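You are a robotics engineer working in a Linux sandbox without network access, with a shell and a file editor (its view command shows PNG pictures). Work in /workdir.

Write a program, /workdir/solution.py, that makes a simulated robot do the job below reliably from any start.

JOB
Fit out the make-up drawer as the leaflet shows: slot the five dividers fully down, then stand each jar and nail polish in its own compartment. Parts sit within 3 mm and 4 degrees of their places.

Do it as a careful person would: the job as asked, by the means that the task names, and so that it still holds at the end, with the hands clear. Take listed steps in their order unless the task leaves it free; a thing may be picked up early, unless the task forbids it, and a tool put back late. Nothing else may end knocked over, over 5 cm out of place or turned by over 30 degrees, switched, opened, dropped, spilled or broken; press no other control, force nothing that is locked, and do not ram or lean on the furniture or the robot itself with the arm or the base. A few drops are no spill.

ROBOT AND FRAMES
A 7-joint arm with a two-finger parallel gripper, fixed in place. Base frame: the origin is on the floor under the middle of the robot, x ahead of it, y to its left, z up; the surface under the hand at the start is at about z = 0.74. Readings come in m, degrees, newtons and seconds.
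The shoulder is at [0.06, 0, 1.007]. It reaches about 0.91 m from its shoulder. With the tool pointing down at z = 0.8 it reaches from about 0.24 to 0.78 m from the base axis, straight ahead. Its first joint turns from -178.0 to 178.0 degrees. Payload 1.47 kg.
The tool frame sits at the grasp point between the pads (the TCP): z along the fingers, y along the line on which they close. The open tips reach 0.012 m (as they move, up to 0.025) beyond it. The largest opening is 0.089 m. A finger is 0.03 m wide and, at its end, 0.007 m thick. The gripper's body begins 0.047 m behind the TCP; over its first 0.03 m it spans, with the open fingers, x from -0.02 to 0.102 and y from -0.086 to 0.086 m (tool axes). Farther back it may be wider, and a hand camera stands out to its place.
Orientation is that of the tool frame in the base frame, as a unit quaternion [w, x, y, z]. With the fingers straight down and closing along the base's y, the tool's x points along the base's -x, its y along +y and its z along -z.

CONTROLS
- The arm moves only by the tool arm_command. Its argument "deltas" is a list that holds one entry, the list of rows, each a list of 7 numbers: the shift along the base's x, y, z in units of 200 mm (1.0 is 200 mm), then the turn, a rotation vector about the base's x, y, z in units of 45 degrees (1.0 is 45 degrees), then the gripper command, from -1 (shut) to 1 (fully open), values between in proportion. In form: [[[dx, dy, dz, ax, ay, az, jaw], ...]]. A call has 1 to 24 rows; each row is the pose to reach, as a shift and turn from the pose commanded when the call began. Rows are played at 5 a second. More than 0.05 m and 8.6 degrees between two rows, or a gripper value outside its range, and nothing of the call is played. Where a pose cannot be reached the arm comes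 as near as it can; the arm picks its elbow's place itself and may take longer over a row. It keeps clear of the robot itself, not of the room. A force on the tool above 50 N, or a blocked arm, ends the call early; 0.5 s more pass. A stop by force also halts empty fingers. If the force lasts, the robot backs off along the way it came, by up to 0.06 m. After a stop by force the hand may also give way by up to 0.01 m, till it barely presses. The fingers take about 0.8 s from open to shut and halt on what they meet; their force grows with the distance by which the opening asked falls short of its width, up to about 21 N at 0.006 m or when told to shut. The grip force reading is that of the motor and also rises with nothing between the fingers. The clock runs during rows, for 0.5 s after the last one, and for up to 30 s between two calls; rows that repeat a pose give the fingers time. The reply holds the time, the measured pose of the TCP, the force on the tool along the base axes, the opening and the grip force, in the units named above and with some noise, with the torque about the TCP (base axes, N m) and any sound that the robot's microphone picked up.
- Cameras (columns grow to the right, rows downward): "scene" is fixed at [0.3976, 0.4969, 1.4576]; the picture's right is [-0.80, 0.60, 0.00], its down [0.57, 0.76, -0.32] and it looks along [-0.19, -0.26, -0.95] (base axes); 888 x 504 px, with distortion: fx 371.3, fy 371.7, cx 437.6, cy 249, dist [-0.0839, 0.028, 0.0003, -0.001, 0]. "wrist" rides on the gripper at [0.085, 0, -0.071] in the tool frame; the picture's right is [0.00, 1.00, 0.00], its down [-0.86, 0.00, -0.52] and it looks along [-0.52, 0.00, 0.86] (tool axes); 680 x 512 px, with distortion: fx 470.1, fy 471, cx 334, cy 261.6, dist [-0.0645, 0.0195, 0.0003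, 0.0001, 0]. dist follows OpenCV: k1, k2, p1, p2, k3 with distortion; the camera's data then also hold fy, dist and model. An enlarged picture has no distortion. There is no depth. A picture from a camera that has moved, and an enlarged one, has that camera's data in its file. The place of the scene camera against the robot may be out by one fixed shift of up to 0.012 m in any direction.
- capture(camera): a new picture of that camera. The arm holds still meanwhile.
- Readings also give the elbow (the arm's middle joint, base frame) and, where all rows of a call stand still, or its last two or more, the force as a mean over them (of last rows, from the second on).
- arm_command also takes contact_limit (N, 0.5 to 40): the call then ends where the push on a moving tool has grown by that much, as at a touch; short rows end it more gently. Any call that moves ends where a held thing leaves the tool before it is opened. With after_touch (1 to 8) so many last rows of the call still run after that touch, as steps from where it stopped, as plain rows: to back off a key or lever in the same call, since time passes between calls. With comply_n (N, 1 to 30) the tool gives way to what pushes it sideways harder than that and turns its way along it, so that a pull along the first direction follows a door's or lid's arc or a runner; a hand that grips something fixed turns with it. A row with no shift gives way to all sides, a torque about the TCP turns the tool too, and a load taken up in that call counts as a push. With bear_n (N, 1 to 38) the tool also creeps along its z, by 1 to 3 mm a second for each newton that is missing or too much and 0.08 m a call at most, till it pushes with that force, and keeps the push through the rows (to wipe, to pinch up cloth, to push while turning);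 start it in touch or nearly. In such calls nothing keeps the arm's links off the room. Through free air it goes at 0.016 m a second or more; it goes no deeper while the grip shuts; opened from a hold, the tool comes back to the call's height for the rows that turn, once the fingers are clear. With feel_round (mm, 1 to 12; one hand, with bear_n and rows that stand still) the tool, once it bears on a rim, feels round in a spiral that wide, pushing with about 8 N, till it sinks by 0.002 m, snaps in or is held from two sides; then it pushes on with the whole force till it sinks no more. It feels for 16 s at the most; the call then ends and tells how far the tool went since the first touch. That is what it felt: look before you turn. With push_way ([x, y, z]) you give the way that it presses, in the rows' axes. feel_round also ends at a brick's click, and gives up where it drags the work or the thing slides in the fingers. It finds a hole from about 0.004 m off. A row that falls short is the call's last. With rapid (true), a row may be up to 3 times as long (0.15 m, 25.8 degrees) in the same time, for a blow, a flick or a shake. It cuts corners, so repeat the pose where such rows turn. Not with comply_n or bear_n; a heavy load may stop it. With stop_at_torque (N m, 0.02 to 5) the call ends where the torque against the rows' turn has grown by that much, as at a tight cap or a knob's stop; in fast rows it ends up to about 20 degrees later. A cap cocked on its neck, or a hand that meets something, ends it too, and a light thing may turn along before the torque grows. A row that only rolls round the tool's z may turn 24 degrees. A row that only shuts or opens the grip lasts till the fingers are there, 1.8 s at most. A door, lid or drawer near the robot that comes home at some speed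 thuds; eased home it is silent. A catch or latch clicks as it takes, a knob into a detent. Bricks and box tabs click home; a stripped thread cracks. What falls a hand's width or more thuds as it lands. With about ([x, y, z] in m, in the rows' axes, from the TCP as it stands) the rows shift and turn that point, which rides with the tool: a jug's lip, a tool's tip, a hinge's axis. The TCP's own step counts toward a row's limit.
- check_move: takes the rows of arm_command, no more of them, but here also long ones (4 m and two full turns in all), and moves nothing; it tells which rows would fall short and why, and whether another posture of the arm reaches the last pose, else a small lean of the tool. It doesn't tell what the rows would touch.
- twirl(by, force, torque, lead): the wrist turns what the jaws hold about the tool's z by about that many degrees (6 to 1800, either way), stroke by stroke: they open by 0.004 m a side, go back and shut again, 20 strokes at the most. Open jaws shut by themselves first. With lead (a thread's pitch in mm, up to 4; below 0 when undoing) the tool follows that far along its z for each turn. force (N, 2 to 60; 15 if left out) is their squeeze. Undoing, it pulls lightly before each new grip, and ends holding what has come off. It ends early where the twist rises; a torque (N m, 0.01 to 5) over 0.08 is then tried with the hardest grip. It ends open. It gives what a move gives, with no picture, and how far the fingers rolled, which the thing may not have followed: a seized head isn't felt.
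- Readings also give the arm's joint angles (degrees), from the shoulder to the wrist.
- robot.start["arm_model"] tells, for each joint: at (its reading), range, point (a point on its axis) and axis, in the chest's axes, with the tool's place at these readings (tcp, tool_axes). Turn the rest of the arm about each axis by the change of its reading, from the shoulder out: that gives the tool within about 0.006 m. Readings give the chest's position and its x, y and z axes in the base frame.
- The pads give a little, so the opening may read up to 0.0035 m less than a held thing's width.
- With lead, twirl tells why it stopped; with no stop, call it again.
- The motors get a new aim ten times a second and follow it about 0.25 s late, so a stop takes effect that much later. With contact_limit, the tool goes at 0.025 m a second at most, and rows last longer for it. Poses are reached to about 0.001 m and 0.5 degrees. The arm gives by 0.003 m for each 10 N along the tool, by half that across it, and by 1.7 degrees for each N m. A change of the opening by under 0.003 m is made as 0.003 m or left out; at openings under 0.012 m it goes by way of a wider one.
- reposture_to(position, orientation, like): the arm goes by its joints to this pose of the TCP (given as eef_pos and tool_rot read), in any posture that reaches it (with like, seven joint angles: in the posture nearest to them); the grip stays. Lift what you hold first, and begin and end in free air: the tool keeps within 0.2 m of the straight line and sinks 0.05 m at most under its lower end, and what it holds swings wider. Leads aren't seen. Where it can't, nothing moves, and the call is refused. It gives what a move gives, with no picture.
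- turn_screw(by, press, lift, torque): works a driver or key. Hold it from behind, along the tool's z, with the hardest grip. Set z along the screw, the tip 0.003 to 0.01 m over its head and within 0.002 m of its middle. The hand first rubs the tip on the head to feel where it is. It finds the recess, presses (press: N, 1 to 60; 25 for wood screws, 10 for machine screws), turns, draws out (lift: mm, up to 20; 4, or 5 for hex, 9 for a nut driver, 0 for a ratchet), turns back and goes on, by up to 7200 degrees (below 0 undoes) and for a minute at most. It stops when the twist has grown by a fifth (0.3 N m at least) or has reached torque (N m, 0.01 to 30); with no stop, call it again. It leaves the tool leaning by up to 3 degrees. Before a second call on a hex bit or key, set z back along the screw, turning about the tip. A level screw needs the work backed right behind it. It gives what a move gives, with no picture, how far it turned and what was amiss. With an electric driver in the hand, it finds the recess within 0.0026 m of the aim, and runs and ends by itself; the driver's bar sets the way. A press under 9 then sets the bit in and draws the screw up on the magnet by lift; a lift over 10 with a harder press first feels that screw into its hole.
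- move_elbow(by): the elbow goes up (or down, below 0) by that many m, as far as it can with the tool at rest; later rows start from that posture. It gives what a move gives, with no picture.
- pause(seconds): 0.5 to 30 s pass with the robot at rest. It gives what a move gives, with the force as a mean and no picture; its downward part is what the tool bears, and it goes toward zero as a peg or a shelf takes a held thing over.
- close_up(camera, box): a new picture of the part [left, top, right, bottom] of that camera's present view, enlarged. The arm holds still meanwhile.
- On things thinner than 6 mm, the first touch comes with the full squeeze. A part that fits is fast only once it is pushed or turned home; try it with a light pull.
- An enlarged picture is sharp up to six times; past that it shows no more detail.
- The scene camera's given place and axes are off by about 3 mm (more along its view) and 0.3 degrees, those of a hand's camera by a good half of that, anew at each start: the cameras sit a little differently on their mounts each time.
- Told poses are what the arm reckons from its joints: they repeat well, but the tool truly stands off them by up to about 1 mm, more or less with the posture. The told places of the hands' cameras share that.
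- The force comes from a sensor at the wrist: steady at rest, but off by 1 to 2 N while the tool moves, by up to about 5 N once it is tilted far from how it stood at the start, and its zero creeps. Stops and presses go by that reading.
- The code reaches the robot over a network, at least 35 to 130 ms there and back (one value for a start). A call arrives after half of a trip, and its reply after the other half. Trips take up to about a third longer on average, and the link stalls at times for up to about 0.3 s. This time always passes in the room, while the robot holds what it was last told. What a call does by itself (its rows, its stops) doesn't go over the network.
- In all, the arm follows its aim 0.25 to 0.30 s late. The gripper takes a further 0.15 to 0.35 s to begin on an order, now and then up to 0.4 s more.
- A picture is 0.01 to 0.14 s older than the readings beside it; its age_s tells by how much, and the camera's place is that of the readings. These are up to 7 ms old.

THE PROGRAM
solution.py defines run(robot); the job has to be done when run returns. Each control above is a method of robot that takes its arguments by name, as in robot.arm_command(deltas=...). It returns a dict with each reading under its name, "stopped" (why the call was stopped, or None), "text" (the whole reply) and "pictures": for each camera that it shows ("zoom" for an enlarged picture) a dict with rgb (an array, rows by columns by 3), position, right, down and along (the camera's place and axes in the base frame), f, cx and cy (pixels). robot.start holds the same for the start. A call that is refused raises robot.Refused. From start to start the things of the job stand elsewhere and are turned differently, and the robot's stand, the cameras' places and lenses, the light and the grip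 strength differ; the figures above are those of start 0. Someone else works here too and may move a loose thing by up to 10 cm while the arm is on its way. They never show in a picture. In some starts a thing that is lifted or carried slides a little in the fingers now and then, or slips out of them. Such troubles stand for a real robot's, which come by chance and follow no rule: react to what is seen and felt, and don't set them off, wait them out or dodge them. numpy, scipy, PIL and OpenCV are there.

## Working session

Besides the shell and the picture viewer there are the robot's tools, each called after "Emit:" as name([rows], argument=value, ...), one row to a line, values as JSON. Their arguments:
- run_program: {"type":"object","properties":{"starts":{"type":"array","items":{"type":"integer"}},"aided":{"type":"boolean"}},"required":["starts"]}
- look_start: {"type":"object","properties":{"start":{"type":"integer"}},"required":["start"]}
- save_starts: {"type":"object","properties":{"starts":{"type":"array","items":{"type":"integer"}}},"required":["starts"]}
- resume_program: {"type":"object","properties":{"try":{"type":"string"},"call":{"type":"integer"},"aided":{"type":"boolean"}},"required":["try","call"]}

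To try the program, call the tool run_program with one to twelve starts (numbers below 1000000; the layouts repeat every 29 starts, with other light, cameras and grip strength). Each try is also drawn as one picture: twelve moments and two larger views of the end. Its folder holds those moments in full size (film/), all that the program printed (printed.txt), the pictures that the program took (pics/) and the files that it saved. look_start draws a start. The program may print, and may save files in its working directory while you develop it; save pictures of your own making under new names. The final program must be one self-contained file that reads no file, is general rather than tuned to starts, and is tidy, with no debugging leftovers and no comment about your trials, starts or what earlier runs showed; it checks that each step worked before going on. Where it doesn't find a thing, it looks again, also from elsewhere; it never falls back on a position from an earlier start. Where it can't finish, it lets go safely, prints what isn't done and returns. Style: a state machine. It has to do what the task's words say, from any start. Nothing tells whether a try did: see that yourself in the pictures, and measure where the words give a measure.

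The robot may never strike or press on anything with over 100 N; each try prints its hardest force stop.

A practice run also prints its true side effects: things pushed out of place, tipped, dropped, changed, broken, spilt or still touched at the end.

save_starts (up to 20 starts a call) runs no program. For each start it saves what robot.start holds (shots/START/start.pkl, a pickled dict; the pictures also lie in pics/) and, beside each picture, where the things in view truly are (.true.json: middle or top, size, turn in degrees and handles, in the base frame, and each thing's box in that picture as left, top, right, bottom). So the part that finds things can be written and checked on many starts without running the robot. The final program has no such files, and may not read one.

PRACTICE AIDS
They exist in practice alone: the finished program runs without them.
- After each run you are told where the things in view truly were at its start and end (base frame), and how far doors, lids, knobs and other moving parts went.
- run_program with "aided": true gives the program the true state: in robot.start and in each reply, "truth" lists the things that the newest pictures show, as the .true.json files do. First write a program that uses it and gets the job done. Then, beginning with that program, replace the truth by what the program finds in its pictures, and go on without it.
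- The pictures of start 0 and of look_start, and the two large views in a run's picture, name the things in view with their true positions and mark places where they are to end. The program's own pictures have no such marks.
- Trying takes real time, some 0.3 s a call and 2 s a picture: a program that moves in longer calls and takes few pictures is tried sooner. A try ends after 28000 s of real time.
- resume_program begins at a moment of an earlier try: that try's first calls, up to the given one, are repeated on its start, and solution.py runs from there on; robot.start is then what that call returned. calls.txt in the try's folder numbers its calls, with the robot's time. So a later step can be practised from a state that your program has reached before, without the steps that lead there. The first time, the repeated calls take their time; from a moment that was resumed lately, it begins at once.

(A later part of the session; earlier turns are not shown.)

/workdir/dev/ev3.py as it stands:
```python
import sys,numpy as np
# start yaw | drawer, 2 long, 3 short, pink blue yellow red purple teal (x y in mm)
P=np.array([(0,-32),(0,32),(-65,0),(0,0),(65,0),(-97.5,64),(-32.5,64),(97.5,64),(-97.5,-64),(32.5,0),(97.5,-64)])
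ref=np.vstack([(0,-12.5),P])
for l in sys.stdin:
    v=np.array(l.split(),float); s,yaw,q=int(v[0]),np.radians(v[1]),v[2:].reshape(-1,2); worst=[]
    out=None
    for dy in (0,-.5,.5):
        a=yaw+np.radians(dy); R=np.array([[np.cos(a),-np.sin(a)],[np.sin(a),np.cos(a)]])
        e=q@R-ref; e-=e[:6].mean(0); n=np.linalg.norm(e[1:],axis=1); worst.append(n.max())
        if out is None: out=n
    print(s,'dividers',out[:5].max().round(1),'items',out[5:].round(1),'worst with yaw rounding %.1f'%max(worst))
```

Emit:
run_program(starts=[424,425,426,427,428,429,430,431,432,433,434,435], aided=false)

```text
start 424: the program ran to its end; ended at 1834 s after 1046 calls; force stops 0; side effects: none; picture: runs/040_start424/film.png
truly, at the start (base frame, m): make-up drawer middle [0.331, 0.457, 0.788], turned -45.0 degrees; long divider middle [0.093, 0.678, 0.769], turned 45.0 degrees; long divider middle [0.117, 0.654, 0.769], turned 45.0 degrees; short divider middle [0.141, 0.631, 0.769], turned 45.0 degrees; short divider middle [0.165, 0.607, 0.769], turned 45.0 degrees; short divider middle [0.19, 0.583, 0.769], turned 45.0 degrees; pink jar middle [0.63, 0.28, 0.777], turned -161.0 degrees; blue jar middle [0.5, 0.142, 0.777], turned 29.0 degrees; yellow jar middle [0.506, 0.256, 0.777], turned -127.0 degrees; red nail polish middle [0.545, 0.349, 0.779], turned 175.0 degrees; purple nail polish middle [0.629, 0.462, 0.757], turned 128.0 degrees; teal nail polish middle [0.389, 0.231, 0.779], turned 93.0 degrees; purple t-shirt middle [-0.02, 0.839, 0.773], its own corners (two of the hem, then the upper outer ends) [[0.036, 0.814, 0.741], [-0.033, 0.816, 0.741], [-0.087, 0.921, 0.744], [-0.014, 0.885, 0.741]], the middle of its top edge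 [-0.008, 0.869, 0.802], 18% lying open; green work board middle [0.324, 0.45, 0.751], turned -45.0 degrees
truly, at the end (base frame, m): make-up drawer middle [0.331, 0.457, 0.788], turned -45.0 degrees; long divider middle [0.318, 0.443, 0.775], turned 135.0 degrees; long divider middle [0.362, 0.489, 0.775], turned 135.0 degrees; short divider middle [0.294, 0.511, 0.775], turned 45.0 degrees; short divider middle [0.34, 0.466, 0.775], turned 45.0 degrees; short divider middle [0.386, 0.42, 0.775], turned 45.0 degrees; pink jar middle [0.316, 0.58, 0.783], turned -101.0 degrees; blue jar middle [0.543, 0.134, 0.764], turned 45.0 degrees; yellow jar middle [0.455, 0.443, 0.783], turned -156.0 degrees; red nail polish middle [0.226, 0.489, 0.785], turned -169.0 degrees; purple nail polish middle [0.365, 0.443, 0.785], turned 127.0 degrees; teal nail polish middle [0.364, 0.352, 0.785], turned 107.0 degrees; folded teal t-shirt middle [0.686, 0.095, 0.771], turned -49.0 degrees; folded teal t-shirt middle [0.698, 0.1, 0.75], turned -49.0 degrees
ies on the row's line, as far along as the tool got
Trouble in pick_item (blue jar): stopped in row 5: the force on the tool changed by as much as was asked; the commanded pose now lies on the row's line, as far along as the tool got
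Trouble in pick_item (blue jar): stopped in row 5: the force on the tool changed by as much as was asked; the commanded pose now lies on the row's line, as far along as the tool got
Trouble in pick_item (blue jar): stopped in row 6: the force on the tool changed by as much as was asked; the commanded pose now lies on the row's line, as far along as the tool got
Trouble in pick_item (blue jar): stopped in row 5: the force on the tool changed by as much as was asked; the commanded pose now lies on the row's line, as far along as the tool got
Trouble in pick_item (blue jar): stopped in row 5: the force on the tool changed by as much as was asked; the commanded pose now lies on the row's line, as far along as the tool got
Trouble in pick_item (blue jar): the fingers met something
Trouble in pick_item (blue jar): stopped in row 5: the force on the tool changed by as much as was asked; the commanded pose now lies on the row's line, as far along as the tool got
Trouble in pick_item (blue jar): stopped in row 5: the force on the tool changed by as much as was asked; the commanded pose now lies on the row's line, as far along as the tool got
Trouble in pick_item (blue jar): stopped in row 5: the force on the tool changed by as much as was asked; the commanded pose now lies on the row's line, as far along as the tool got
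Trouble in pick_item (blue jar): stopped in row 5: the force on the tool changed by as much as was asked; the commanded pose now lies on the row's line, as far along as the tool got
Trouble in pick_item (blue jar): stopped in row 5: the force on the tool changed by as much as was asked; the commanded pose now lies on the row's line, as far along as the tool got
Trouble in pick_item (blue jar): stopped in row 5: the force on the tool changed by as much as was asked; the commanded pose now lies on the row's line, as far along as the tool got
Trouble in pick_item (blue jar): stopped in row 5: the force on the tool changed by as much as was asked; the commanded pose now lies on the row's line, as far along as the tool got
Trouble in pick_item (blue jar): stopped in row 5: the force on the tool changed by as much as was asked; the commanded pose now lies on the row's line, as far along as the tool got
Not in place: blue jar

start 425: the program ran to its end; ended at 846 s after 575 calls; force stops 0; side effects: none; picture: runs/040_start425/film.png
truly, at the start (base frame, m): make-up drawer middle [0.232, 0.504, 0.788], turned -45.0 degrees; long divider middle [-0.005, 0.727, 0.769], turned 45.0 degrees; long divider middle [0.019, 0.703, 0.769], turned 45.0 degrees; short divider middle [0.043, 0.679, 0.769], turned 45.0 degrees; short divider middle [0.068, 0.655, 0.769], turned 45.0 degrees; short divider middle [0.092, 0.631, 0.769], turned 45.0 degrees; pink jar middle [0.574, 0.362, 0.777], turned -138.0 degrees; blue jar middle [0.174, 0.327, 0.777], turned 156.0 degrees; yellow jar middle [0.316, 0.166, 0.777], turned -166.0 degrees; red nail polish middle [0.401, 0.369, 0.779], turned -49.0 degrees; purple nail polish middle [0.478, 0.461, 0.779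], turned 35.0 degrees; teal nail polish middle [0.342, 0.305, 0.779], turned 172.0 degrees; green work board middle [0.225, 0.497, 0.751], turned -45.0 degrees
truly, at the end (base frame, m): make-up drawer middle [0.233, 0.504, 0.788], turned -45.0 degrees; long divider middle [0.219, 0.49, 0.775], turned 135.0 degrees; long divider middle [0.264, 0.536, 0.775], turned 135.0 degrees; short divider middle [0.196, 0.559, 0.775], turned 45.0 degrees; short divider middle [0.242, 0.513, 0.775], turned 45.0 degrees; short divider middle [0.287, 0.467, 0.775], turned 45.0 degrees; pink jar middle [0.218, 0.626, 0.783], turned -79.0 degrees; blue jar middle [0.265, 0.581, 0.783], turned 154.0 degrees; yellow jar middle [0.356, 0.49, 0.783], turned 165.0 degrees; red nail polish middle [0.127, 0.536, 0.785], turned -48.0 degrees; purple nail polish middle [0.265, 0.49, 0.785], turned 34.0 degrees; teal nail polish middle [0.264, 0.399, 0.785], turned 172.0 degrees; green work board middle [0.226, 0.497, 0.751], turned -45.0 degrees; drawer leaflet middle [0.452, 0.74, 0.873], turned -53.0 degrees
The drawer is fitted out.

start 426: the program ran to its end; ended at 1082 s after 691 calls; force stops 0; side effects: none; picture: runs/040_start426/film.png
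truly, at the start (base frame, m): make-up drawer middle [0.283, 0.429, 0.788], turned -46.0 degrees; long divider middle [0.05, 0.656, 0.769], turned 44.0 degrees; long divider middle [0.073, 0.631, 0.769], turned 44.0 degrees; short divider middle [0.097, 0.607, 0.769], turned 44.0 degrees; short divider middle [0.121, 0.583, 0.769], turned 44.0 degrees; short divider middle [0.144, 0.558, 0.769], turned 44.0 degrees; pink jar middle [0.624, 0.34, 0.774], turned 2.0 degrees; blue jar middle [0.4, 0.108, 0.777], turned -149.0 degrees; yellow jar middle [0.491, 0.124, 0.774], turned 104.0 degrees; red nail polish middle [0.466, 0.275, 0.779], turned 60.0 degrees; purple nail polish middle [0.38, 0.231, 0.779], turned 97.0 degrees; teal nail polish middle [0.501, 0.51, 0.757], turned -44.0 degrees; green work board middle [0.276, 0.422, 0.751], turned -46.0 degrees
truly, at the end (base frame, m): make-up drawer middle [0.283, 0.429, 0.788], turned -46.0 degrees; long divider middle [0.269, 0.415, 0.775], turned 134.0 degrees; long divider middle [0.315, 0.46, 0.775], turned 134.0 degrees; short divider middle [0.247, 0.484, 0.775], turned 44.0 degrees; short divider middle [0.292, 0.437, 0.775], turned 44.0 degrees; short divider middle [0.337, 0.39, 0.775], turned 44.0 degrees; pink jar middle [0.27, 0.553, 0.783], turned 50.0 degrees; blue jar middle [0.316, 0.506, 0.783], turned -91.0 degrees; yellow jar middle [0.406, 0.412, 0.783], turned 135.0 degrees; red nail polish middle [0.178, 0.463, 0.785], turned 74.0 degrees; purple nail polish middle [0.314, 0.415, 0.785], turned 110.0 degrees; teal nail polish middle [0.314, 0.323, 0.785], turned -77.0 degrees; green work board middle [0.276, 0.422, 0.751], turned -46.0 degrees
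The drawer is fitted out.

start 427: the program ran to its end; ended at 906 s after 619 calls; force stops 0; side effects: none; picture: runs/040_start427/film.png
truly, at the start (base frame, m): make-up drawer middle [0.197, 0.534, 0.788], turned -44.0 degrees; long divider middle [-0.043, 0.754, 0.769], turned 46.0 degrees; long divider middle [-0.019, 0.73, 0.769], turned 46.0 degrees; short divider middle [0.006, 0.707, 0.769], turned 46.0 degrees; short divider middle [0.03, 0.683, 0.769], turned 46.0 degrees; short divider middle [0.054, 0.659, 0.769], turned 46.0 degrees; pink jar middle [0.535, 0.44, 0.777], turned -60.0 degrees; blue jar middle [0.377, 0.198, 0.774], turned -65.0 degrees; yellow jar middle [0.503, 0.325, 0.774], turned 57.0 degrees; red nail polish middle [0.447, 0.494, 0.779], turned -69.0 degrees; purple nail polish middle [0.404, 0.555, 0.779], turned 55.0 degrees; teal nail polish middle [0.29, 0.27, 0.779], turned -165.0 degrees; folded teal t-shirt middle [0.596, 0.125, 0.771], turned -44.0 degrees; folded teal t-shirt middle [0.599, 0.134, 0.75], turned -46.0 degrees
truly, at the end (base frame, m): make-up drawer middle [0.197, 0.534, 0.788], turned -44.0 degrees; long divider middle [0.183, 0.521, 0.775], turned 136.0 degrees; long divider middle [0.228, 0.566, 0.775], turned 136.0 degrees; short divider middle [0.159, 0.589, 0.775], turned 46.0 degrees; short divider middle [0.205, 0.543, 0.775], turned 46.0 degrees; short divider middle [0.252, 0.498, 0.775], turned 46.0 degrees; pink jar middle [0.18, 0.657, 0.783], turned -14.0 degrees; blue jar middle [0.227, 0.612, 0.783], turned 47.0 degrees; yellow jar middle [0.321, 0.521, 0.783], turned 86.0 degrees; red nail polish middle [0.09, 0.566, 0.785], turned -69.0 degrees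; purple nail polish middle [0.228, 0.522, 0.785], turned 41.0 degrees; teal nail polish middle [0.23, 0.43, 0.785], turned -164.0 degrees; green work board middle [0.19, 0.527, 0.751], turned -44.0 degrees
Trouble in pick_item (blue jar): the part is not between the fingers
Trouble in find_item (blue jar): the blue jar has moved
The drawer is fitted out.

start 428: the program ran to its end; ended at 1106 s after 685 calls; force stops 0; side effects: none; picture: runs/040_start428/film.png
truly, at the start (base frame, m): make-up drawer middle [0.37, 0.483, 0.788], turned -47.0 degrees; long divider middle [0.14, 0.712, 0.769], turned 43.0 degrees; long divider middle [0.164, 0.688, 0.769], turned 43.0 degrees; short divider middle [0.187, 0.663, 0.769], turned 43.0 degrees; short divider middle [0.21, 0.638, 0.769], turned 43.0 degrees; short divider middle [0.234, 0.613, 0.769], turned 43.0 degrees; pink jar middle [0.683, 0.418, 0.774], turned 148.0 degrees; blue jar middle [0.315, 0.305, 0.777], turned -133.0 degrees; yellow jar middle [0.63, 0.284, 0.777], turned 91.0 degrees; red nail polish middle [0.526, 0.308, 0.779], turned -96.0 degrees; purple nail polish middle [0.56, 0.405, 0.779], turned -147.0 degrees; teal nail polish middle [0.43, 0.249, 0.779], turned -137.0 degrees
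truly, at the end (base frame, m): make-up drawer middle [0.371, 0.483, 0.788], turned -47.0 degrees; long divider middle [0.357, 0.469, 0.775], turned 133.0 degrees; long divider middle [0.403, 0.513, 0.775], turned 133.0 degrees; short divider middle [0.335, 0.538, 0.775], turned 43.0 degrees; short divider middle [0.38, 0.491, 0.775], turned 43.0 degrees; short divider middle [0.424, 0.443, 0.775], turned 43.0 degrees; pink jar middle [0.36, 0.605, 0.783], turned -150.0 degrees; blue jar middle [0.404, 0.558, 0.783], turned -81.0 degrees; yellow jar middle [0.494, 0.463, 0.783], turned 59.0 degrees; red nail polish middle [0.266, 0.518, 0.785], turned -82.0 degrees; purple nail polish middle [0.402, 0.466, 0.785], turned -89.0 degrees; teal nail polish middle [0.399, 0.376, 0.785], turned -124.0 degrees; green work board middle [0.363, 0.476, 0.751], turned -47.0 degrees
Trouble in carry_item (blue jar): stopped in row 7: the held thing left the tool; the commanded pose is now the measured one
Trouble in find_item (blue jar): the blue jar is not where it was
The drawer is fitted out.

start 429: the program ran to its end; ended at 1128 s after 719 calls; force stops 0; side effects: none; picture: runs/040_start429/film.png
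truly, at the start (base frame, m): make-up drawer middle [0.184, 0.538, 0.788], turned -46.0 degrees; long divider middle [-0.049, 0.765, 0.769], turned 44.0 degrees; long divider middle [-0.025, 0.741, 0.769], turned 44.0 degrees; short divider middle [-0.001, 0.716, 0.769], turned 44.0 degrees; short divider middle [0.022, 0.692, 0.769], turned 44.0 degrees; short divider middle [0.046, 0.667, 0.769], turned 44.0 degrees; pink jar middle [0.459, 0.43, 0.777], turned -89.0 degrees; blue jar middle [0.289, 0.221, 0.777], turned 70.0 degrees; yellow jar middle [0.39, 0.26, 0.777], turned -98.0 degrees; red nail polish middle [0.468, 0.561, 0.757], turned -42.0 degrees; purple nail polish middle [0.323, 0.412, 0.779], turned 149.0 degrees; teal nail polish middle [0.304, 0.319, 0.779], turned 109.0 degrees; folded teal t-shirt middle [0.56, 0.16, 0.771], turned -44.0 degrees; folded teal t-shirt middle [0.563, 0.17, 0.75], turned -46.0 degrees; green work board middle [0.177, 0.531, 0.751], turned -46.0 degrees
truly, at the end (base frame, m): make-up drawer middle [0.184, 0.538, 0.788], turned -46.0 degrees; long divider middle [0.17, 0.525, 0.775], turned 134.0 degrees; long divider middle [0.216, 0.569, 0.775], turned 134.0 degrees; short divider middle [0.148, 0.593, 0.775], turned 44.0 degrees; short divider middle [0.193, 0.547, 0.775], turned 44.0 degrees; short divider middle [0.239, 0.5, 0.775], turned 44.0 degrees; pink jar middle [0.172, 0.662, 0.783], turned -45.0 degrees; blue jar middle [0.218, 0.615, 0.783], turned 60.0 degrees; yellow jar middle [0.307, 0.521, 0.783], turned -144.0 degrees; red nail polish middle [0.079, 0.572, 0.785], turned -88.0 degrees; purple nail polish middle [0.216, 0.525, 0.785], turned 102.0 degrees; teal nail polish middle [0.215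, 0.432, 0.785], turned 108.0 degrees; green work board middle [0.177, 0.531, 0.751], turned -46.0 degrees; drawer leaflet middle [0.371, 0.811, 0.873], turned -50.0 degrees
Trouble in leave_edge (blue jar): stopped in row 4: the held thing left the tool; the commanded pose is now the measured one
Trouble in find_item (blue jar): the blue jar has moved
The drawer is fitted out.

start 430: the program ran to its end; ended at 862 s after 589 calls; force stops 0; side effects: none; picture: runs/040_start430/film.png
truly, at the start (base frame, m): make-up drawer middle [0.255, 0.467, 0.788], turned -45.0 degrees; long divider middle [0.018, 0.689, 0.769], turned 45.0 degrees; long divider middle [0.042, 0.665, 0.769], turned 45.0 degrees; short divider middle [0.066, 0.641, 0.769], turned 45.0 degrees; short divider middle [0.09, 0.617, 0.769], turned 45.0 degrees; short divider middle [0.114, 0.593, 0.769], turned 45.0 degrees; pink jar middle [0.494, 0.228, 0.777], turned 5.0 degrees; blue jar middle [0.421, 0.149, 0.777], turned -45.0 degrees; yellow jar middle [0.379, 0.077, 0.774], turned -10.0 degrees; red nail polish middle [0.358, 0.208, 0.779], turned 155.0 degrees; purple nail polish middle [0.462, 0.494, 0.779], turned 148.0 degrees; teal nail polish middle [0.402, 0.549, 0.779], turned -168.0 degrees; folded teal t-shirt middle [0.631, 0.09, 0.771], turned -44.0 degrees; folded teal t-shirt middle [0.634, 0.099, 0.75], turned -46.0 degrees
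truly, at the end (base frame, m): make-up drawer middle [0.255, 0.467, 0.788], turned -45.0 degrees; long divider middle [0.241, 0.453, 0.775], turned 135.0 degrees; long divider middle [0.286, 0.498, 0.775], turned 135.0 degrees; short divider middle [0.217, 0.521, 0.775], turned 45.0 degrees; short divider middle [0.263, 0.476, 0.775], turned 45.0 degrees; short divider middle [0.309, 0.43, 0.775], turned 45.0 degrees; pink jar middle [0.24, 0.59, 0.783], turned 66.0 degrees; blue jar middle [0.285, 0.544, 0.783], turned 15.0 degrees; yellow jar middle [0.377, 0.451, 0.783], turned 32.0 degrees; red nail polish middle [0.148, 0.499, 0.785], turned 171.0 degrees; purple nail polish middle [0.287, 0.453, 0.785], turned 148.0 degrees; teal nail polish middle [0.287, 0.362, 0.785], turned 176.0 degrees; green work board middle [0.248, 0.46, 0.751], turned -45.0 degrees
The drawer is fitted out.

start 431: the program ran to its end; ended at 872 s after 580 calls; force stops 0; side effects: none; picture: runs/040_start431/film.png
truly, at the start (base frame, m): make-up drawer middle [0.216, 0.506, 0.788], turned -42.0 degrees; long divider middle [-0.03, 0.718, 0.769], turned 48.0 degrees; long divider middle [-0.005, 0.695, 0.769], turned 48.0 degrees; short divider middle [0.02, 0.672, 0.769], turned 48.0 degrees; short divider middle [0.045, 0.649, 0.769], turned 48.0 degrees; short divider middle [0.07, 0.626, 0.769], turned 48.0 degrees; pink jar middle [0.455, 0.304, 0.777], turned 27.0 degrees; blue jar middle [0.401, 0.205, 0.777], turned 79.0 degrees; yellow jar middle [0.309, 0.18, 0.777], turned -52.0 degrees; red nail polish middle [0.401, 0.394, 0.779], turned 41.0 degrees; purple nail polish middle [0.37, 0.581, 0.779], turned -178.0 degrees; teal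 nail polish middle [0.29, 0.307, 0.779], turned 35.0 degrees; green work board middle [0.21, 0.498, 0.751], turned -42.0 degrees; drawer leaflet middle [0.427, 0.747, 0.873], turned -51.0 degrees
truly, at the end (base frame, m): make-up drawer middle [0.217, 0.506, 0.788], turned -42.0 degrees; long divider middle [0.203, 0.491, 0.775], turned 138.0 degrees; long divider middle [0.247, 0.539, 0.775], turned 138.0 degrees; short divider middle [0.177, 0.559, 0.775], turned 48.0 degrees; short divider middle [0.225, 0.515, 0.775], turned 47.0 degrees; short divider middle [0.273, 0.471, 0.775], turned 48.0 degrees; pink jar middle [0.197, 0.629, 0.783], turned 74.0 degrees; blue jar middle [0.245, 0.584, 0.783], turned 127.0 degrees; yellow jar middle [0.341, 0.497, 0.783], turned -79.0 degrees; red nail polish middle [0.11, 0.534, 0.785], turned 43.0 degrees; purple nail polish middle [0.249, 0.494, 0.785], turned 169.0 degrees; teal nail polish middle [0.253, 0.403, 0.785], turned -24.0 degrees; green work board middle [0.21, 0.499, 0.751], turned -42.0 degrees; drawer leaflet middle [0.427, 0.747, 0.873], turned -51.0 degrees
Trouble in pick_divider (long divider): stopped in row 4: the held thing left the tool; the commanded pose is now the measured one
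The drawer is fitted out.

start 432: the program ran to its end; ended at 897 s after 588 calls; force stops 0; side effects: none; picture: runs/040_start432/film.png
truly, at the start (base frame, m): make-up drawer middle [0.336, 0.458, 0.788], turned -44.0 degrees; long divider middle [0.096, 0.677, 0.769], turned 46.0 degrees; long divider middle [0.12, 0.653, 0.769], turned 46.0 degrees; short divider middle [0.145, 0.629, 0.769], turned 46.0 degrees; short divider middle [0.169, 0.606, 0.769], turned 46.0 degrees; short divider middle [0.193, 0.582, 0.769], turned 46.0 degrees; pink jar middle [0.379, 0.214, 0.777], turned 70.0 degrees; blue jar middle [0.452, 0.145, 0.777], turned -125.0 degrees; yellow jar middle [0.542, 0.232, 0.777], turned -44.0 degrees; red nail polish middle [0.529, 0.348, 0.779], turned 2.0 degrees; purple nail polish middle [0.622, 0.409, 0.779], turned -18.0 degrees; teal nail polish middle [0.428, 0.271, 0.779], turned 171.0 degrees; green work board middle [0.329, 0.451, 0.751], turned -44.0 degrees
truly, at the end (base frame, m): make-up drawer middle [0.337, 0.458, 0.788], turned -44.0 degrees; long divider middle [0.323, 0.444, 0.775], turned 136.0 degrees; long divider middle [0.368, 0.49, 0.775], turned 136.0 degrees; short divider middle [0.298, 0.512, 0.775], turned 46.0 degrees; short divider middle [0.345, 0.468, 0.775], turned 46.0 degrees; short divider middle [0.392, 0.422, 0.775], turned 46.0 degrees; pink jar middle [0.319, 0.582, 0.783], turned 130.0 degrees; blue jar middle [0.366, 0.535, 0.783], turned -64.0 degrees; yellow jar middle [0.46, 0.446, 0.783], turned -75.0 degrees; red nail polish middle [0.231, 0.489, 0.785], turned 18.0 degrees; purple nail polish middle [0.369, 0.445, 0.785], turned -2.0 degrees;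 teal nail polish middle [0.371, 0.354, 0.785], turned -173.0 degrees; green work board middle [0.33, 0.451, 0.751], turned -44.0 degrees; purple t-shirt middle [0.015, 0.803, 0.773], its own corners (two of the hem, then the upper outer ends) [[0.071, 0.779, 0.741], [0.002, 0.781, 0.741], [-0.052, 0.886, 0.744], [0.021, 0.849, 0.741]], the middle of its top edge [0.028, 0.833, 0.802], 18% lying open
The drawer is fitted out.

start 433: the program ran to its end; ended at 904 s after 604 calls; force stops 0; side effects: none; picture: runs/040_start433/film.png
truly, at the start (base frame, m): make-up drawer middle [0.227, 0.491, 0.788], turned -45.0 degrees; long divider middle [-0.01, 0.714, 0.769], turned 45.0 degrees; long divider middle [0.014, 0.69, 0.769], turned 45.0 degrees; short divider middle [0.038, 0.666, 0.769], turned 45.0 degrees; short divider middle [0.062, 0.642, 0.769], turned 45.0 degrees; short divider middle [0.086, 0.618, 0.769], turned 45.0 degrees; pink jar middle [0.554, 0.368, 0.777], turned 146.0 degrees; blue jar middle [0.332, 0.133, 0.777], turned -21.0 degrees; yellow jar middle [0.152, 0.327, 0.777], turned 73.0 degrees; red nail polish middle [0.436, 0.522, 0.779], turned 144.0 degrees; purple nail polish middle [0.443, 0.439, 0.779], turned -133.0 degrees; teal nail polish middle [0.337, 0.234, 0.779], turned 26.0 degrees; green work board middle [0.22, 0.484, 0.751], turned -45.0 degrees; drawer leaflet middle [0.45, 0.755, 0.873], turned -48.0 degrees; folded teal t-shirt middle [0.596, 0.125, 0.771], turned -44.0 degrees; folded teal t-shirt middle [0.599, 0.134, 0.75], turned -46.0 degrees
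truly, at the end (base frame, m): make-up drawer middle [0.227, 0.491, 0.788], turned -45.0 degrees; long divider middle [0.213, 0.477, 0.775], turned 135.0 degrees; long divider middle [0.259, 0.523, 0.775], turned 135.0 degrees; short divider middle [0.19, 0.546, 0.775], turned 45.0 degrees; short divider middle [0.236, 0.5, 0.775], turned 45.0 degrees; short divider middle [0.282, 0.454, 0.775], turned 45.0 degrees; pink jar middle [0.212, 0.615, 0.783], turned -154.0 degrees; blue jar middle [0.259, 0.569, 0.783], turned 24.0 degrees; yellow jar middle [0.35, 0.477, 0.783], turned -2.0 degrees; red nail polish middle [0.122, 0.524, 0.785], turned 127.0 degrees; purple nail polish middle [0.258, 0.478, 0.785], turned -133.0 degrees; teal nail polish middle [0.259, 0.386, 0.785], turned 25.0 degrees; green work board middle [0.22, 0.484, 0.751], turned -45.0 degrees
Trouble in carry_divider (short divider): stopped in row 4: the held thing left the tool; the commanded pose is now the measured one
The drawer is fitted out.

start 434: the program ran to its end; ended at 852 s after 576 calls; force stops 0; side effects: none; picture: runs/040_start434/film.png
truly, at the start (base frame, m): make-up drawer middle [0.238, 0.486, 0.788], turned -46.0 degrees; long divider middle [0.005, 0.713, 0.769], turned 44.0 degrees; long divider middle [0.028, 0.689, 0.769], turned 44.0 degrees; short divider middle [0.052, 0.664, 0.769], turned 44.0 degrees; short divider middle [0.075, 0.64, 0.769], turned 44.0 degrees; short divider middle [0.099, 0.615, 0.769], turned 44.0 degrees; pink jar middle [0.327, 0.13, 0.777], turned -60.0 degrees; blue jar middle [0.176, 0.289, 0.777], turned -144.0 degrees; yellow jar middle [0.525, 0.203, 0.764], turned -143.0 degrees; red nail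 polish middle [0.43, 0.395, 0.779], turned -70.0 degrees; purple nail polish middle [0.466, 0.487, 0.779], turned -180.0 degrees; teal nail polish middle [0.319, 0.265, 0.779], turned -46.0 degrees; folded teal t-shirt middle [0.631, 0.09, 0.771], turned -44.0 degrees; folded teal t-shirt middle [0.634, 0.099, 0.75], turned -46.0 degrees
truly, at the end (base frame, m): make-up drawer middle [0.238, 0.486, 0.788], turned -46.0 degrees; long divider middle [0.224, 0.473, 0.775], turned 134.0 degrees; long divider middle [0.27, 0.517, 0.775], turned 134.0 degrees; short divider middle [0.201, 0.541, 0.775], turned 44.0 degrees; short divider middle [0.247, 0.495, 0.775], turned 44.0 degrees; short divider middle [0.291, 0.448, 0.775], turned 44.0 degrees; pink jar middle [0.225, 0.61, 0.783], turned 0.0 degrees; blue jar middle [0.271, 0.563, 0.783], turned -144.0 degrees; yellow jar middle [0.36, 0.469, 0.783], turned -5.0 degrees; red nail polish middle [0.132, 0.522, 0.785], turned -71.0 degrees; purple nail polish middle [0.269, 0.472, 0.785], turned 179.0 degrees; teal nail polish middle [0.268, 0.38, 0.785], turned -47.0 degrees; green work board middle [0.23, 0.479, 0.751], turned -46.0 degrees; drawer leaflet middle [0.454, 0.725, 0.873], turned -46.0 degrees
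The drawer is fitted out.

start 435: the program ran to its end; ended at 943 s after 618 calls; force stops 0; side effects: none; picture: runs/040_start435/film.png
truly, at the start (base frame, m): make-up drawer middle [0.214, 0.509, 0.788], turned -47.0 degrees; long divider middle [-0.016, 0.74, 0.769], turned 43.0 degrees; long divider middle [0.008, 0.715, 0.769], turned 43.0 degrees; short divider middle [0.031, 0.69, 0.769], turned 43.0 degrees; short divider middle [0.054, 0.665, 0.769], turned 43.0 degrees; short divider middle [0.077, 0.64, 0.769], turned 43.0 degrees; pink jar middle [0.479, 0.303, 0.777], turned 40.0 degrees; blue jar middle [0.154, 0.311, 0.777], turned -79.0 degrees; yellow jar middle [0.296, 0.149, 0.777], turned 49.0 degrees; red nail polish middle [0.391, 0.39, 0.779], turned 173.0 degrees; purple nail polish middle [0.566, 0.465, 0.758], turned -48.0 degrees; teal nail polish middle [0.341, 0.311, 0.779], turned 175.0 degrees; green work board middle [0.207, 0.502, 0.751], turned -47.0 degrees
truly, at the end (base frame, m): make-up drawer middle [0.214, 0.509, 0.788], turned -47.0 degrees; long divider middle [0.2, 0.496, 0.775], turned 133.0 degrees; long divider middle [0.247, 0.539, 0.775], turned 133.0 degrees; short divider middle [0.179, 0.565, 0.775], turned 43.0 degrees; short divider middle [0.223, 0.517, 0.775], turned 43.0 degrees; short divider middle [0.268, 0.47, 0.775], turned 43.0 degrees; pink jar middle [0.203, 0.633, 0.783], turned 98.0 degrees; blue jar middle [0.247, 0.585, 0.783], turned -81.0 degrees; yellow jar middle [0.337, 0.49, 0.783], turned -28.0 degrees; red nail polish middle [0.109, 0.544, 0.785], turned 170.0 degrees; purple nail polish middle [0.245, 0.493, 0.785], turned -124.0 degrees; teal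 nail polish middle [0.243, 0.403, 0.785], turned 173.0 degrees; green work board middle [0.207, 0.502, 0.751], turned -47.0 degrees; drawer leaflet middle [0.433, 0.746, 0.873], turned -37.0 degrees
Trouble in pick_divider (short divider): stopped in row 4: the held thing left the tool; the commanded pose is now the measured one
The drawer is fitted out.
```

```bash
cd /workdir; cat runs/040_start424/printed.txt | cut -c1-150; ls runs/040_start424 | head; ls runs/040_start424/pics | wc -l
python3 dev/ev3.py <<'E'
425 -45 233 504 219 490 264 536 196 559 242 513 287 467 218 626 265 581 356 490 127 536 265 490 264 399
426 -46 283 429 269 415 315 460 247 484 292 437 337 390 270 553 316 506 406 412 178 463 314 415 314 323
427 -44 197 534 183 521 228 566 159 589 205 543 252 498 180 657 227 612 321 521 90 566 228 522 230 430
428 -47 371 483 357 469 403 513 335 538 380 491 424 443 360 605 404 558 494 463 266 518 402 466 399 376
429 -46 184 538 170 525 216 569 148 593 193 547 239 500 172 662 218 615 307 521 79 572 216 525 215 432
430 -45 255 467 241 453 286 498 217 521 263 476 309 430 240 590 285 544 377 451 148 499 287 453 287 362
431 -42 217 506 203 491 247 539 177 559 225 515 273 471 197 629 245 584 341 497 110 534 249 494 253 403
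432 -44 337 458 323 444 368 490 298 512 345 468 392 422 319 582 366 535 460 446 231 489 369 445 371 354
433 -45 227 491 213 477 259 523 190 546 236 500 282 454 212 615 259 569 350 477 122 524 258 478 259 386
434 -46 238 486 224 473 270 517 201 541 247 495 291 448 225 610 271 563 360 469 132 522 269 472 268 380
435 -47 214 509 200 496 247 539 179 565 223 517 268 470 203 633 247 585 337 490 109 544 245 493 243 403
E
```

```text
Trouble in pick_item (blue jar): stopped in row 4: the held thing left the tool; the commanded pose is now the measured one
Trouble in find_item (blue jar): the blue jar has moved
Trouble in pick_item (blue jar): stopped in row 6: the force on the tool changed by as much as was asked; the commanded pose now lies on the row's lin
Trouble in pick_item (blue jar): stopped in row 5: the force on the tool changed by as much as was asked; the commanded pose now lies on the row's lin
Trouble in carry_item (purple nail polish): stopped in row 7: the held thing left the tool; the commanded pose is now the measured one
Trouble in carry_item (purple nail polish): stopped in row 6: the held thing left the tool; the commanded pose is now the measured one
Trouble in pick_item (blue jar): stopped in row 5: the force on the tool changed by as much as was asked; the commanded pose now lies on the row's lin
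Trouble in pick_item (blue jar): stopped in row 5: the force on the tool changed by as much as was asked; the commanded pose now lies on the row's lin
Trouble in pick_item (blue jar): stopped in row 6: the force on the tool changed by as much as was asked; the commanded pose now lies on the row's lin
Trouble in pick_item (blue jar): stopped in row 5: the force on the tool changed by as much as was asked; the commanded pose now lies on the row's lin
Trouble in pick_item (blue jar): stopped in row 6: the force on the tool changed by as much as was asked; the commanded pose now lies on the row's lin
Trouble in pick_item (blue jar): stopped in row 6: the force on the tool changed by as much as was asked; the commanded pose now lies on the row's lin
Trouble in pick_item (blue jar): stopped in row 5: the force on the tool changed by as much as was asked; the commanded pose now lies on the row's lin
Trouble in pick_item (blue jar): stopped in row 6: the force on the tool changed by as much as was asked; the commanded pose now lies on the row's lin
Trouble in pick_item (blue jar): stopped in row 6: the force on the tool changed by as much as was asked; the commanded pose now lies on the row's lin
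Trouble in pick_item (blue jar): stopped in row 5: the force on the tool changed by as much as was asked; the commanded pose now lies on the row's lin
Trouble in pick_item (blue jar): stopped in row 5: the force on the tool changed by as much as was asked; the commanded pose now lies on the row's lin
Trouble in pick_item (blue jar): stopped in row 5: the force on the tool changed by as much as was asked; the commanded pose now lies on the row's lin
Trouble in pick_item (blue jar): stopped in row 6: the force on the tool changed by as much as was asked; the commanded pose now lies on the row's lin
Trouble in pick_item (blue jar): stopped in row 5: the force on the tool changed by as much as was asked; the commanded pose now lies on the row's lin
Trouble in pick_item (blue jar): stopped in row 5: the force on the tool changed by as much as was asked; the commanded pose now lies on the row's lin
Trouble in pick_item (blue jar): the fingers met something
Trouble in pick_item (blue jar): stopped in row 5: the force on the tool changed by as much as was asked; the commanded pose now lies on the row's lin
Trouble in pick_item (blue jar): stopped in row 5: the force on the tool changed by as much as was asked; the commanded pose now lies on the row's lin
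Trouble in pick_item (blue jar): stopped in row 5: the force on the tool changed by as much as was asked; the commanded pose now lies on the row's lin
Trouble in pick_item (blue jar): stopped in row 5: the force on the tool changed by as much as was asked; the commanded pose now lies on the row's lin
Trouble in pick_item (blue jar): stopped in row 5: the force on the tool changed by as much as was asked; the commanded pose now lies on the row's lin
Trouble in pick_item (blue jar): stopped in row 5: the force on the tool changed by as much as was asked; the commanded pose now lies on the row's lin
Trouble in pick_item (blue jar): stopped in row 5: the force on the tool changed by as much as was asked; the commanded pose now lies on the row's lin
Trouble in pick_item (blue jar): stopped in row 5: the force on the tool changed by as much as was asked; the commanded pose now lies on the row's lin
Not in place: blue jar
calls.txt
film
film.png
pics
printed.txt
solution.py
316
425 dividers 0.6 items [1.2 1.1 0.7 0.8 0.4 1.3] worst with yaw rounding 2.3
426 dividers 0.5 items [1.2 1.  0.5 0.2 1.2 0.4] worst with yaw rounding 1.6
427 dividers 0.7 items [0.3 0.5 1.2 1.3 1.5 1.2] worst with yaw rounding 2.1
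428 dividers 0.7 items [0.9 0.6 0.9 0.8 1.2 0.5] worst with yaw rounding 1.8
429 dividers 0.7 items [0.8 1.4 0.1 0.6 1.6 0.2] worst with yaw rounding 2.0
430 dividers 0.7 items [0.4 0.6 1.1 1.2 0.8 0.6] worst with yaw rounding 2.1
431 dividers 0.7 items [1.9 1.3 0.8 1.3 0.7 1.9] worst with yaw rounding 2.9
432 dividers 0.9 items [1.2 0.9 0.5 0.3 0.5 0.6] worst with yaw rounding 1.8
433 dividers 0.6 items [0.9 1.1 0.7 0.4 1.4 0.7] worst with yaw rounding 1.7
434 dividers 0.8 items [0.6 1.  0.4 1.8 0.6 0.4] worst with yaw rounding 2.6
435 dividers 0.6 items [0.9 1.  0.4 1.5 0.8 0.5] worst with yaw rounding 2.4
```

View /workdir/runs/040_start424/film.png

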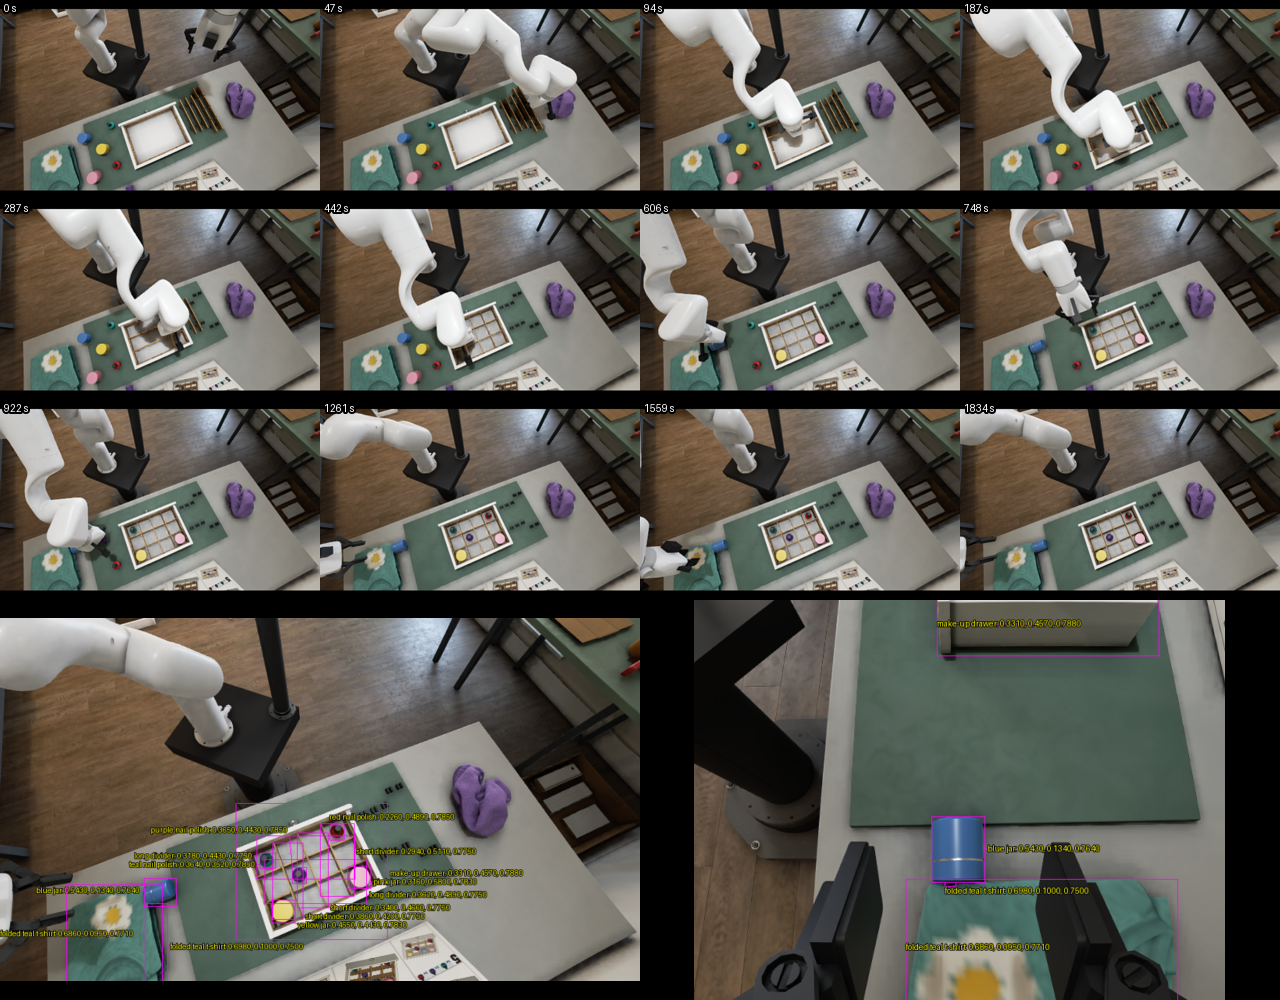

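```bash
cd /workdir; sed -n '/def find_item/,$p' dev/src/p7_job.py; sed -n 1,185p dev/src/p5_plan.py
```

```text
    def find_item(self):
        """Close views from two sides, and from above if need be, give the item's place and posture."""
        part = self.part
        if part.model.pose is None:
            return self.search_item
        guess, middle = part.model.pose, part.model.middle
        part.model.pose, part.missed_at = None, middle  # until it is seen again
        azimuth = np.arctan2(middle[1], middle[0]) + self.variation

        def near(seed):
            return np.linalg.norm(seed - middle) < 0.16
        views = self.close_views = [self.look(middle, 0.27, azimuth + side * DEG) for side in (-55, 55)]
        if self.locate(part, views, near, guess) < 0.75:
            views.append(self.look(middle, 0.27, azimuth, 31 * DEG))
            if not (self.locate_on_floor(part, views) or self.locate(part, views, near, guess)):
                part.model.pose = None
                raise Trouble(f'the {part.name} is not where it was')
        if np.linalg.norm(part.model.middle - middle) > 0.04:
            raise Trouble(f'the {part.name} has moved')
        in_place = gap(part.model.pose, self.drawer.pose @ part.place)[0] < 0.012
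        return self.check_item if in_place and tilt_of(part.model.pose) < 2 * DEG else self.plan_move

    def plan_move(self):
        """Choose a grasp, and where the item goes with it."""
        part, place = self.part, self.drawer.pose @ self.part.place
        move = self.move = Planner(self.arm, part.model, self.scene(part), self.board, part.failures).next_move(place)
        if not move:
            raise Trouble(f'there is no room to move the {part.name}')
        # The jaws centre what they grip, so a slight move aims off by what the last one missed across them.
        if move.slight and part.aimed_at is not None:
            across = (move.target @ move.setting.tool)[:3, 1]
            miss = across @ (part.model.pose - self.drawer.pose @ part.aimed_at)[:3, 3]
            move.target = shifted(move.target, -across * np.clip(miss, -TOLERANCE, TOLERANCE))
        note('move', self.move.final, part.model.pose @ self.move.taking.tool, self.move.target @ self.move.setting.tool, self.move.opening, self.move.taking.tool[:3, 3] * 1e3, 180 - tilt_of(self.move.taking.tool) / DEG, self.move.slight)
        return self.pick_item

    def pick_item(self):
        """Take it. Before a slight move it has just been measured; else a last look comes first."""
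        part, arm, move = self.part, self.arm, self.move
        arm.grip(move.opening)
        arm.travel(stand_off(part.model.pose @ move.taking.tool))
        if not move.slight:
            view, others = arm.view(), self.scene(part)
            fit = refit_item([view], part.model, others)
            note('hover', fit)
            shift = np.linalg.norm(part.model.at(fit.pose).middle - part.model.middle)
            if fit.marks[0].expected > 20 and (fit.support < 0.3 or shift > 0.005):
                raise Trouble(f'the {part.name} has moved')
            part.model.pose = refit_item([view, *self.close_views], part.model, others).pose
            note('refined', part.model.pose)
        tool = part.model.pose @ move.taking.tool
        arm.true_up(backed(tool, 0.03))
        self.close_in(tool)
        self.take(move.setting)
        return self.set_item if move.slight else self.leave_edge

    def leave_edge(self):
        """Bring it in from the table's front edge, as far as the way is clear, before it is lifted high."""
        part, arm = self.part, self.arm
        x, y, _ = apply(invert(self.board.pose), part.model.middle)
        if y < -0.11:
            inward = self.board.pose[:3, :3] @ (np.clip(x, -0.3, 0.3) - x, -0.07 - y, 0.01)
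            others, goal = [thing for thing in self.scene(part) if thing is not self.board], arm.aim
            for tool in arm.line(shifted(arm.aim, inward), 0.01):
                skin = apply(tool @ self.hold, ring_points(sum(SHAPES[part.kind], ())))
                room = min(clearance(tool, arm.opening, others), *(thing.distance(skin) for thing in others))
                if room < 0.012 or not arm.can_work_at(tool, tool):
                    break
                goal = tool
            note('inward', gap(goal, arm.aim)[0])
            arm.move(goal)
        return self.carry_item

    def carry_item(self):
        """Bring it over its target."""
        arm, move = self.arm, self.move
        hover = self.tool_over(move.target, HOVER)
        if max(tilt_of(pose @ UPSIDE_DOWN) for pose in (arm.aim, hover)) > 28 * DEG:
            arm.travel(hover)
        else:
            arm.carry(hover, max(hover[2, 3], 0.90), 0.03)
        if move.final:
            move.target = self.aim_over_place()
        arm.true_up(self.tool_over(move.target, HOVER - 0.015))
        return self.set_item

    def set_item(self):
        """Lower the item until it touches, and let go."""
        part, arm, move = self.part, self.arm, self.move
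        if not arm.feel(self.tool_over(move.target, 0.008), 4, 0.005):
            arm.true_up(arm.aim)
            arm.feel(self.tool_over(move.target, -0.006), 3.5, 0.0015)
        height = (arm.pose @ self.hold - move.target)[2, 3]
        note('set', arm.pose @ self.hold, (arm.pose @ self.hold - move.target)[:3, 3] * 1e3, arm.reading)
        if height > 0.03:
            raise Trouble(f'something is in the way of the {part.name}')
        self.release(move.setting.width + RELEASE)
        part.model.pose = move.target
        part.aimed_at = invert(self.drawer.pose) @ move.target if move.final else None
        arm.move(shifted(arm.aim, UP * 0.025), 0.008)
        return self.check_item if move.final else self.choose

    def check_item(self):
        """Measure it from above; if it stands off its place, it is moved by that much."""
        part = self.part
        part.done = self.misplacement(part) < min(TOLERANCE, 0.0012 + 0.0002 * part.picks)
        return self.choose if part.done or part.picks >= self.MOST_PICKS else self.plan_move

    def inspect(self):
        """A last look at each thing in the drawer."""
        for part in self.items:
            self.part, part.done = part, False
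            part.done = self.misplacement(part) < TOLERANCE
        self.inspected = all(part.done for part in self.items)
        return self.choose


def note(*what):
    pass


def run(robot):
    Job(robot).run()


# ---------------------------------------------------------------- planning how to take and set down

@dataclass
class Grasp:
    """The tool's pose in a part's frame, the width between the pads, and a penalty in units of clearance."""
    tool: np.ndarray
    width: float
    dislike: float = 0.0


@dataclass
class Move:
    """An item's way to `target`. It is round, so one hold is two grasps: one there and one here."""
    taking: Grasp
    opening: float
    setting: Grasp
    target: np.ndarray
    final: bool
    slight: bool


RELEASE = 0.005
PITCHES = (0, 12, -12, 24, -24, -36, -45, 36, 45, -54, 54, -66, 66, -78, 78, -90, 90, -105, 105, 120, 135, 144)


def pad_grasp(anchor, width, pitch, inset, offset=0.0):
    """The pads meet the anchor point `inset` behind their tips and `offset` beside their middle."""
    axes = axes_from((np.cos(pitch), 0, np.sin(pitch)), (np.sin(pitch), 0, -np.cos(pitch)))
    return Grasp(make_pose(anchor - axes @ (offset, 0, tip_reach(width) - inset), axes), width)


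def item_grasps(item, final):
    """Ways to hold an item, the most upright first. In the drawer it is held by its lid or cap."""
    low, high, radius = item.cylinders[-1]
    pitches = np.array(PITCHES) * DEG
    if item.kind != 'jar':
        for pitch in pitches:
            inset = 0.008 if abs(pitch) < 30 * DEG else 0.005
            height = low + 0.005 + inset * abs(np.cos(pitch)) + PAD_HALF * abs(np.sin(pitch))
            yield pad_grasp(UP * height, 2 * radius, pitch, inset)
    elif final:
        for pitch, depth, offset in product(pitches[:3], (0.008, 0.005), (0, 0.0075, -0.0075, 0.011, -0.011)):
            yield pad_grasp(UP * (high - depth), 2 * radius, pitch, 0.005, offset)
    if not final:
        _, high, radius = item.cylinders[0]
        for inset, pitch in product((0.008, 0.003), pitches):
            yield pad_grasp(UP * high * (0.45 + 0.25 * np.cos(pitch)), 2 * radius, pitch, inset)
        _, length, radius = item.cylinders[-1]
        for depth in (radius + 0.004, 0.012, 0.007, 0.004):
            end_to_end = pad_grasp(UP * (radius - depth), length, 0.0, 0.0)
            yield Grasp(make_pose(UP * length / 2, turn((np.pi / 2, 0, 0))) @ end_to_end.tool, length)
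        for pitch in pitches[abs(np.sin(pitches)) > 0.7]:
            yield pad_grasp(UP * (length - 0.003), 2 * radius, pitch, 0.002)


def backed(tool, distance):
    return shifted(tool, -tool[:3, 2] * distance)


def stand_off(tool):
    """The pose from which the tool closes in along its fingers."""
    return backed(tool, -0.05 / tool[2, 2])


def spins(pose, grasp):
    """The grasp turned about the axis of an item at a pose, in all ways that keep the hand above it."""
    for angle in np.arange(0, 360, 15 if abs(pose[2, 2]) > 0.5 else 7.5) * DEG:
        spun = replace(grasp, tool=level_pose((0, 0, 0), angle) @ grasp.tool)
        axes = (pose @ spun.tool)[:3, :3]
        if axes[2, 2] < -np.cos(56 * DEG) and abs(axes[2, 1]) < 0.45:
            yield spun


class Planner:
    """Finds a grasp that suits both the place where an item is and a place where it can go.

    After failures it prefers other choices."""

    def __init__(self, arm, item, things, board, failures):
        self.arm, self.item, self.things, self.board = arm, item, things, board
        self.whims, self.boldness = np.random.default_rng(failures), min(failures, 3)
        self.clutter = Body(np.array([(0.38, -1, -0.01, 1, 1, 0.04, OTHER),
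                                      (-1, -1, -0.01, -0.37, 1, 0.055, OTHER)]), board.pose)

    def room(self, tool, opening):
        """Clearance; all but the fingers also stays over whatever may lie beyond the board's ends."""
        skin = hand_points(round(opening, 3))
        above = self.clutter.distance(apply(tool, skin[skin[:, 2] < -0.04]))
        return min(clearance(tool, opening, self.things), above)

    def strain(self, tool):
        """A small penalty for a turned wrist, a roll and leaning inward, in units of clearance."""
        values = self.arm.kinematics.polar(tool)
        whim = 0.0005 * self.boldness * self.whims.random()
        return 0.0003 * abs(values[3]) + 0.002 * values[5] + 0.015 * abs(tool[2, 1]) + whim

    def best(self, options, need):
        """Of options (room, dislike, tool, grasp), the best grasp with enough room and in reach."""
        for room, _, tool, grasp in sorted(options, key=lambda o: self.strain(o[2]) - o[0] + o[1]):
            if room >= need and self.arm.can_work_at(tool, stand_off(tool)):
                return grasp
        return None

    def taking(self, grasp, need):
        """The grasp's best turn at the item, and the widest opening that there is room for."""
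        for play in (0.022, 0.012, RELEASE):
            opening, spare, options = grasp.width + play, (play - RELEASE) / 8, []
            for spun in spins(self.item.pose, grasp):
                tool = self.item.pose @ spun.tool
                room = min(0.01, self.room(tool, grasp.width))
                for distance in (0, 0.015, 0.03, 0.05):
                    if room >= need:
                        room = min(room, self.room(backed(tool, distance), opening) - spare)
                options.append((room, 0.0, tool, spun))
            spun = self.best(options, need)
            if spun:
                return spun, opening
        return None

    def setting(self, grasp, target, need, taken, stiffness):
        """The grasp's best turn at a target; `stiffness` weighs against turning the hand on the way."""
        options = []
        for spun in spins(target, grasp):
            tool = target @ spun.tool
            room = min(0.008, *(self.room(shifted(tool, UP * d), grasp.width + RELEASE) for d in (0, 0.012)))
            options.append((room, stiffness * gap(tool, self.item.pose @ taken.tool)[1], tool, spun))
        return self.best(options, need)

    def plan(self, targets, final, need):
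        """A move to one of the targets that leaves the hand the clearance `need`, or None."""
        slight = final and gap(self.item.pose, targets[0])[0] < 0.012
        need_there, stiffness = need if final else 0.004, 0.02 if slight else 0.0003
        grasps = list(item_grasps(self.item, final))
        shuffle = self.whims.random(len(grasps)) * (0 if final else 3 * self.boldness)
        for grasp in (grasps[k] for k in np.argsort(np.arange(len(grasps)) + shuffle)):
            if any(next(spins(target, grasp), None) for target in targets):
                taken = self.taking(grasp, need)
                for target in targets if taken else ():
                    setting = self.setting(grasp, target, need_there, taken[0], stiffness)
                    if setting:
                        return Move(*taken, setting, target, final, slight)
        return None

    def free_spots(self):
        """Clear places on the board, the roomiest and nearest first."""
        rated = []
        for x, y in product(np.arange(-0.30, 0.301, 0.025), np.arange(-0.125, 0.126, 0.025)):
            spot = apply(self.board.pose, (x, y, 0))
            rim = (spot + UP * 0.035)[None]
            room = min(thing.distance(rim) for thing in self.things if thing is not self.board)
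            if room > 0.055 and self.board.distance(rim) > 0.034 and 0.44 < np.hypot(*spot[:2]) < 0.66:
                effort = 0.1 * np.linalg.norm(spot - self.item.middle) + 0.3 * abs(np.hypot(*spot[:2]) - 0.52)
                rated.append((effort - min(room, 0.09) + 0.02 * self.boldness * self.whims.random(), spot))
        spots = []
        for _, spot in sorted(rated, key=lambda r: r[0]):
            if all(np.linalg.norm(spot - other) > 0.06 for other in spots):
                spots.append(spot)
        return spots[:4]

    def lying_places(self, spots, standing):
        """Poses for the item on its side, top toward the robot, from which it can be stood up."""
        _, length, radius = self.item.cylinders[0]
        for swing, spot in product((45 * DEG, -45 * DEG, 0, 90 * DEG, -90 * DEG), spots):
            axis = -heading(np.arctan2(spot[1], spot[0]) + swing)
            pose = make_pose(spot + UP * radius - axis * length / 2, axes_from(UP, axis))
            if Planner(self.arm, self.item.at(pose), self.things, self.board, 0).plan(standing, False, 0.002):
                yield pose

    def is_blocked(self, place):
        """Whether other things leave the hand no room to set the item in its place."""
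        return not any(self.setting(grasp, place, 0.0, grasp, 0.0) for grasp in item_grasps(self.item, True))

    def next_move(self, place):
        """Straight to its place; else upright onto a free spot; else laid there."""
        move = None
        if tilt_of(self.item.pose) < 2 * DEG:
            move = self.plan([place], True, 0.0015) or self.plan([place], True, 0.0)
            if move or (self.item.pose[2, 3] < BOARD_Z + 0.002 and self.is_blocked(place)):
                return move
        spots = self.free_spots()
        standing = [make_pose(spot) for spot in spots]
        for need in (0.0015, 0.0, -0.002):
            move = (move or self.plan(standing, False, need)
```

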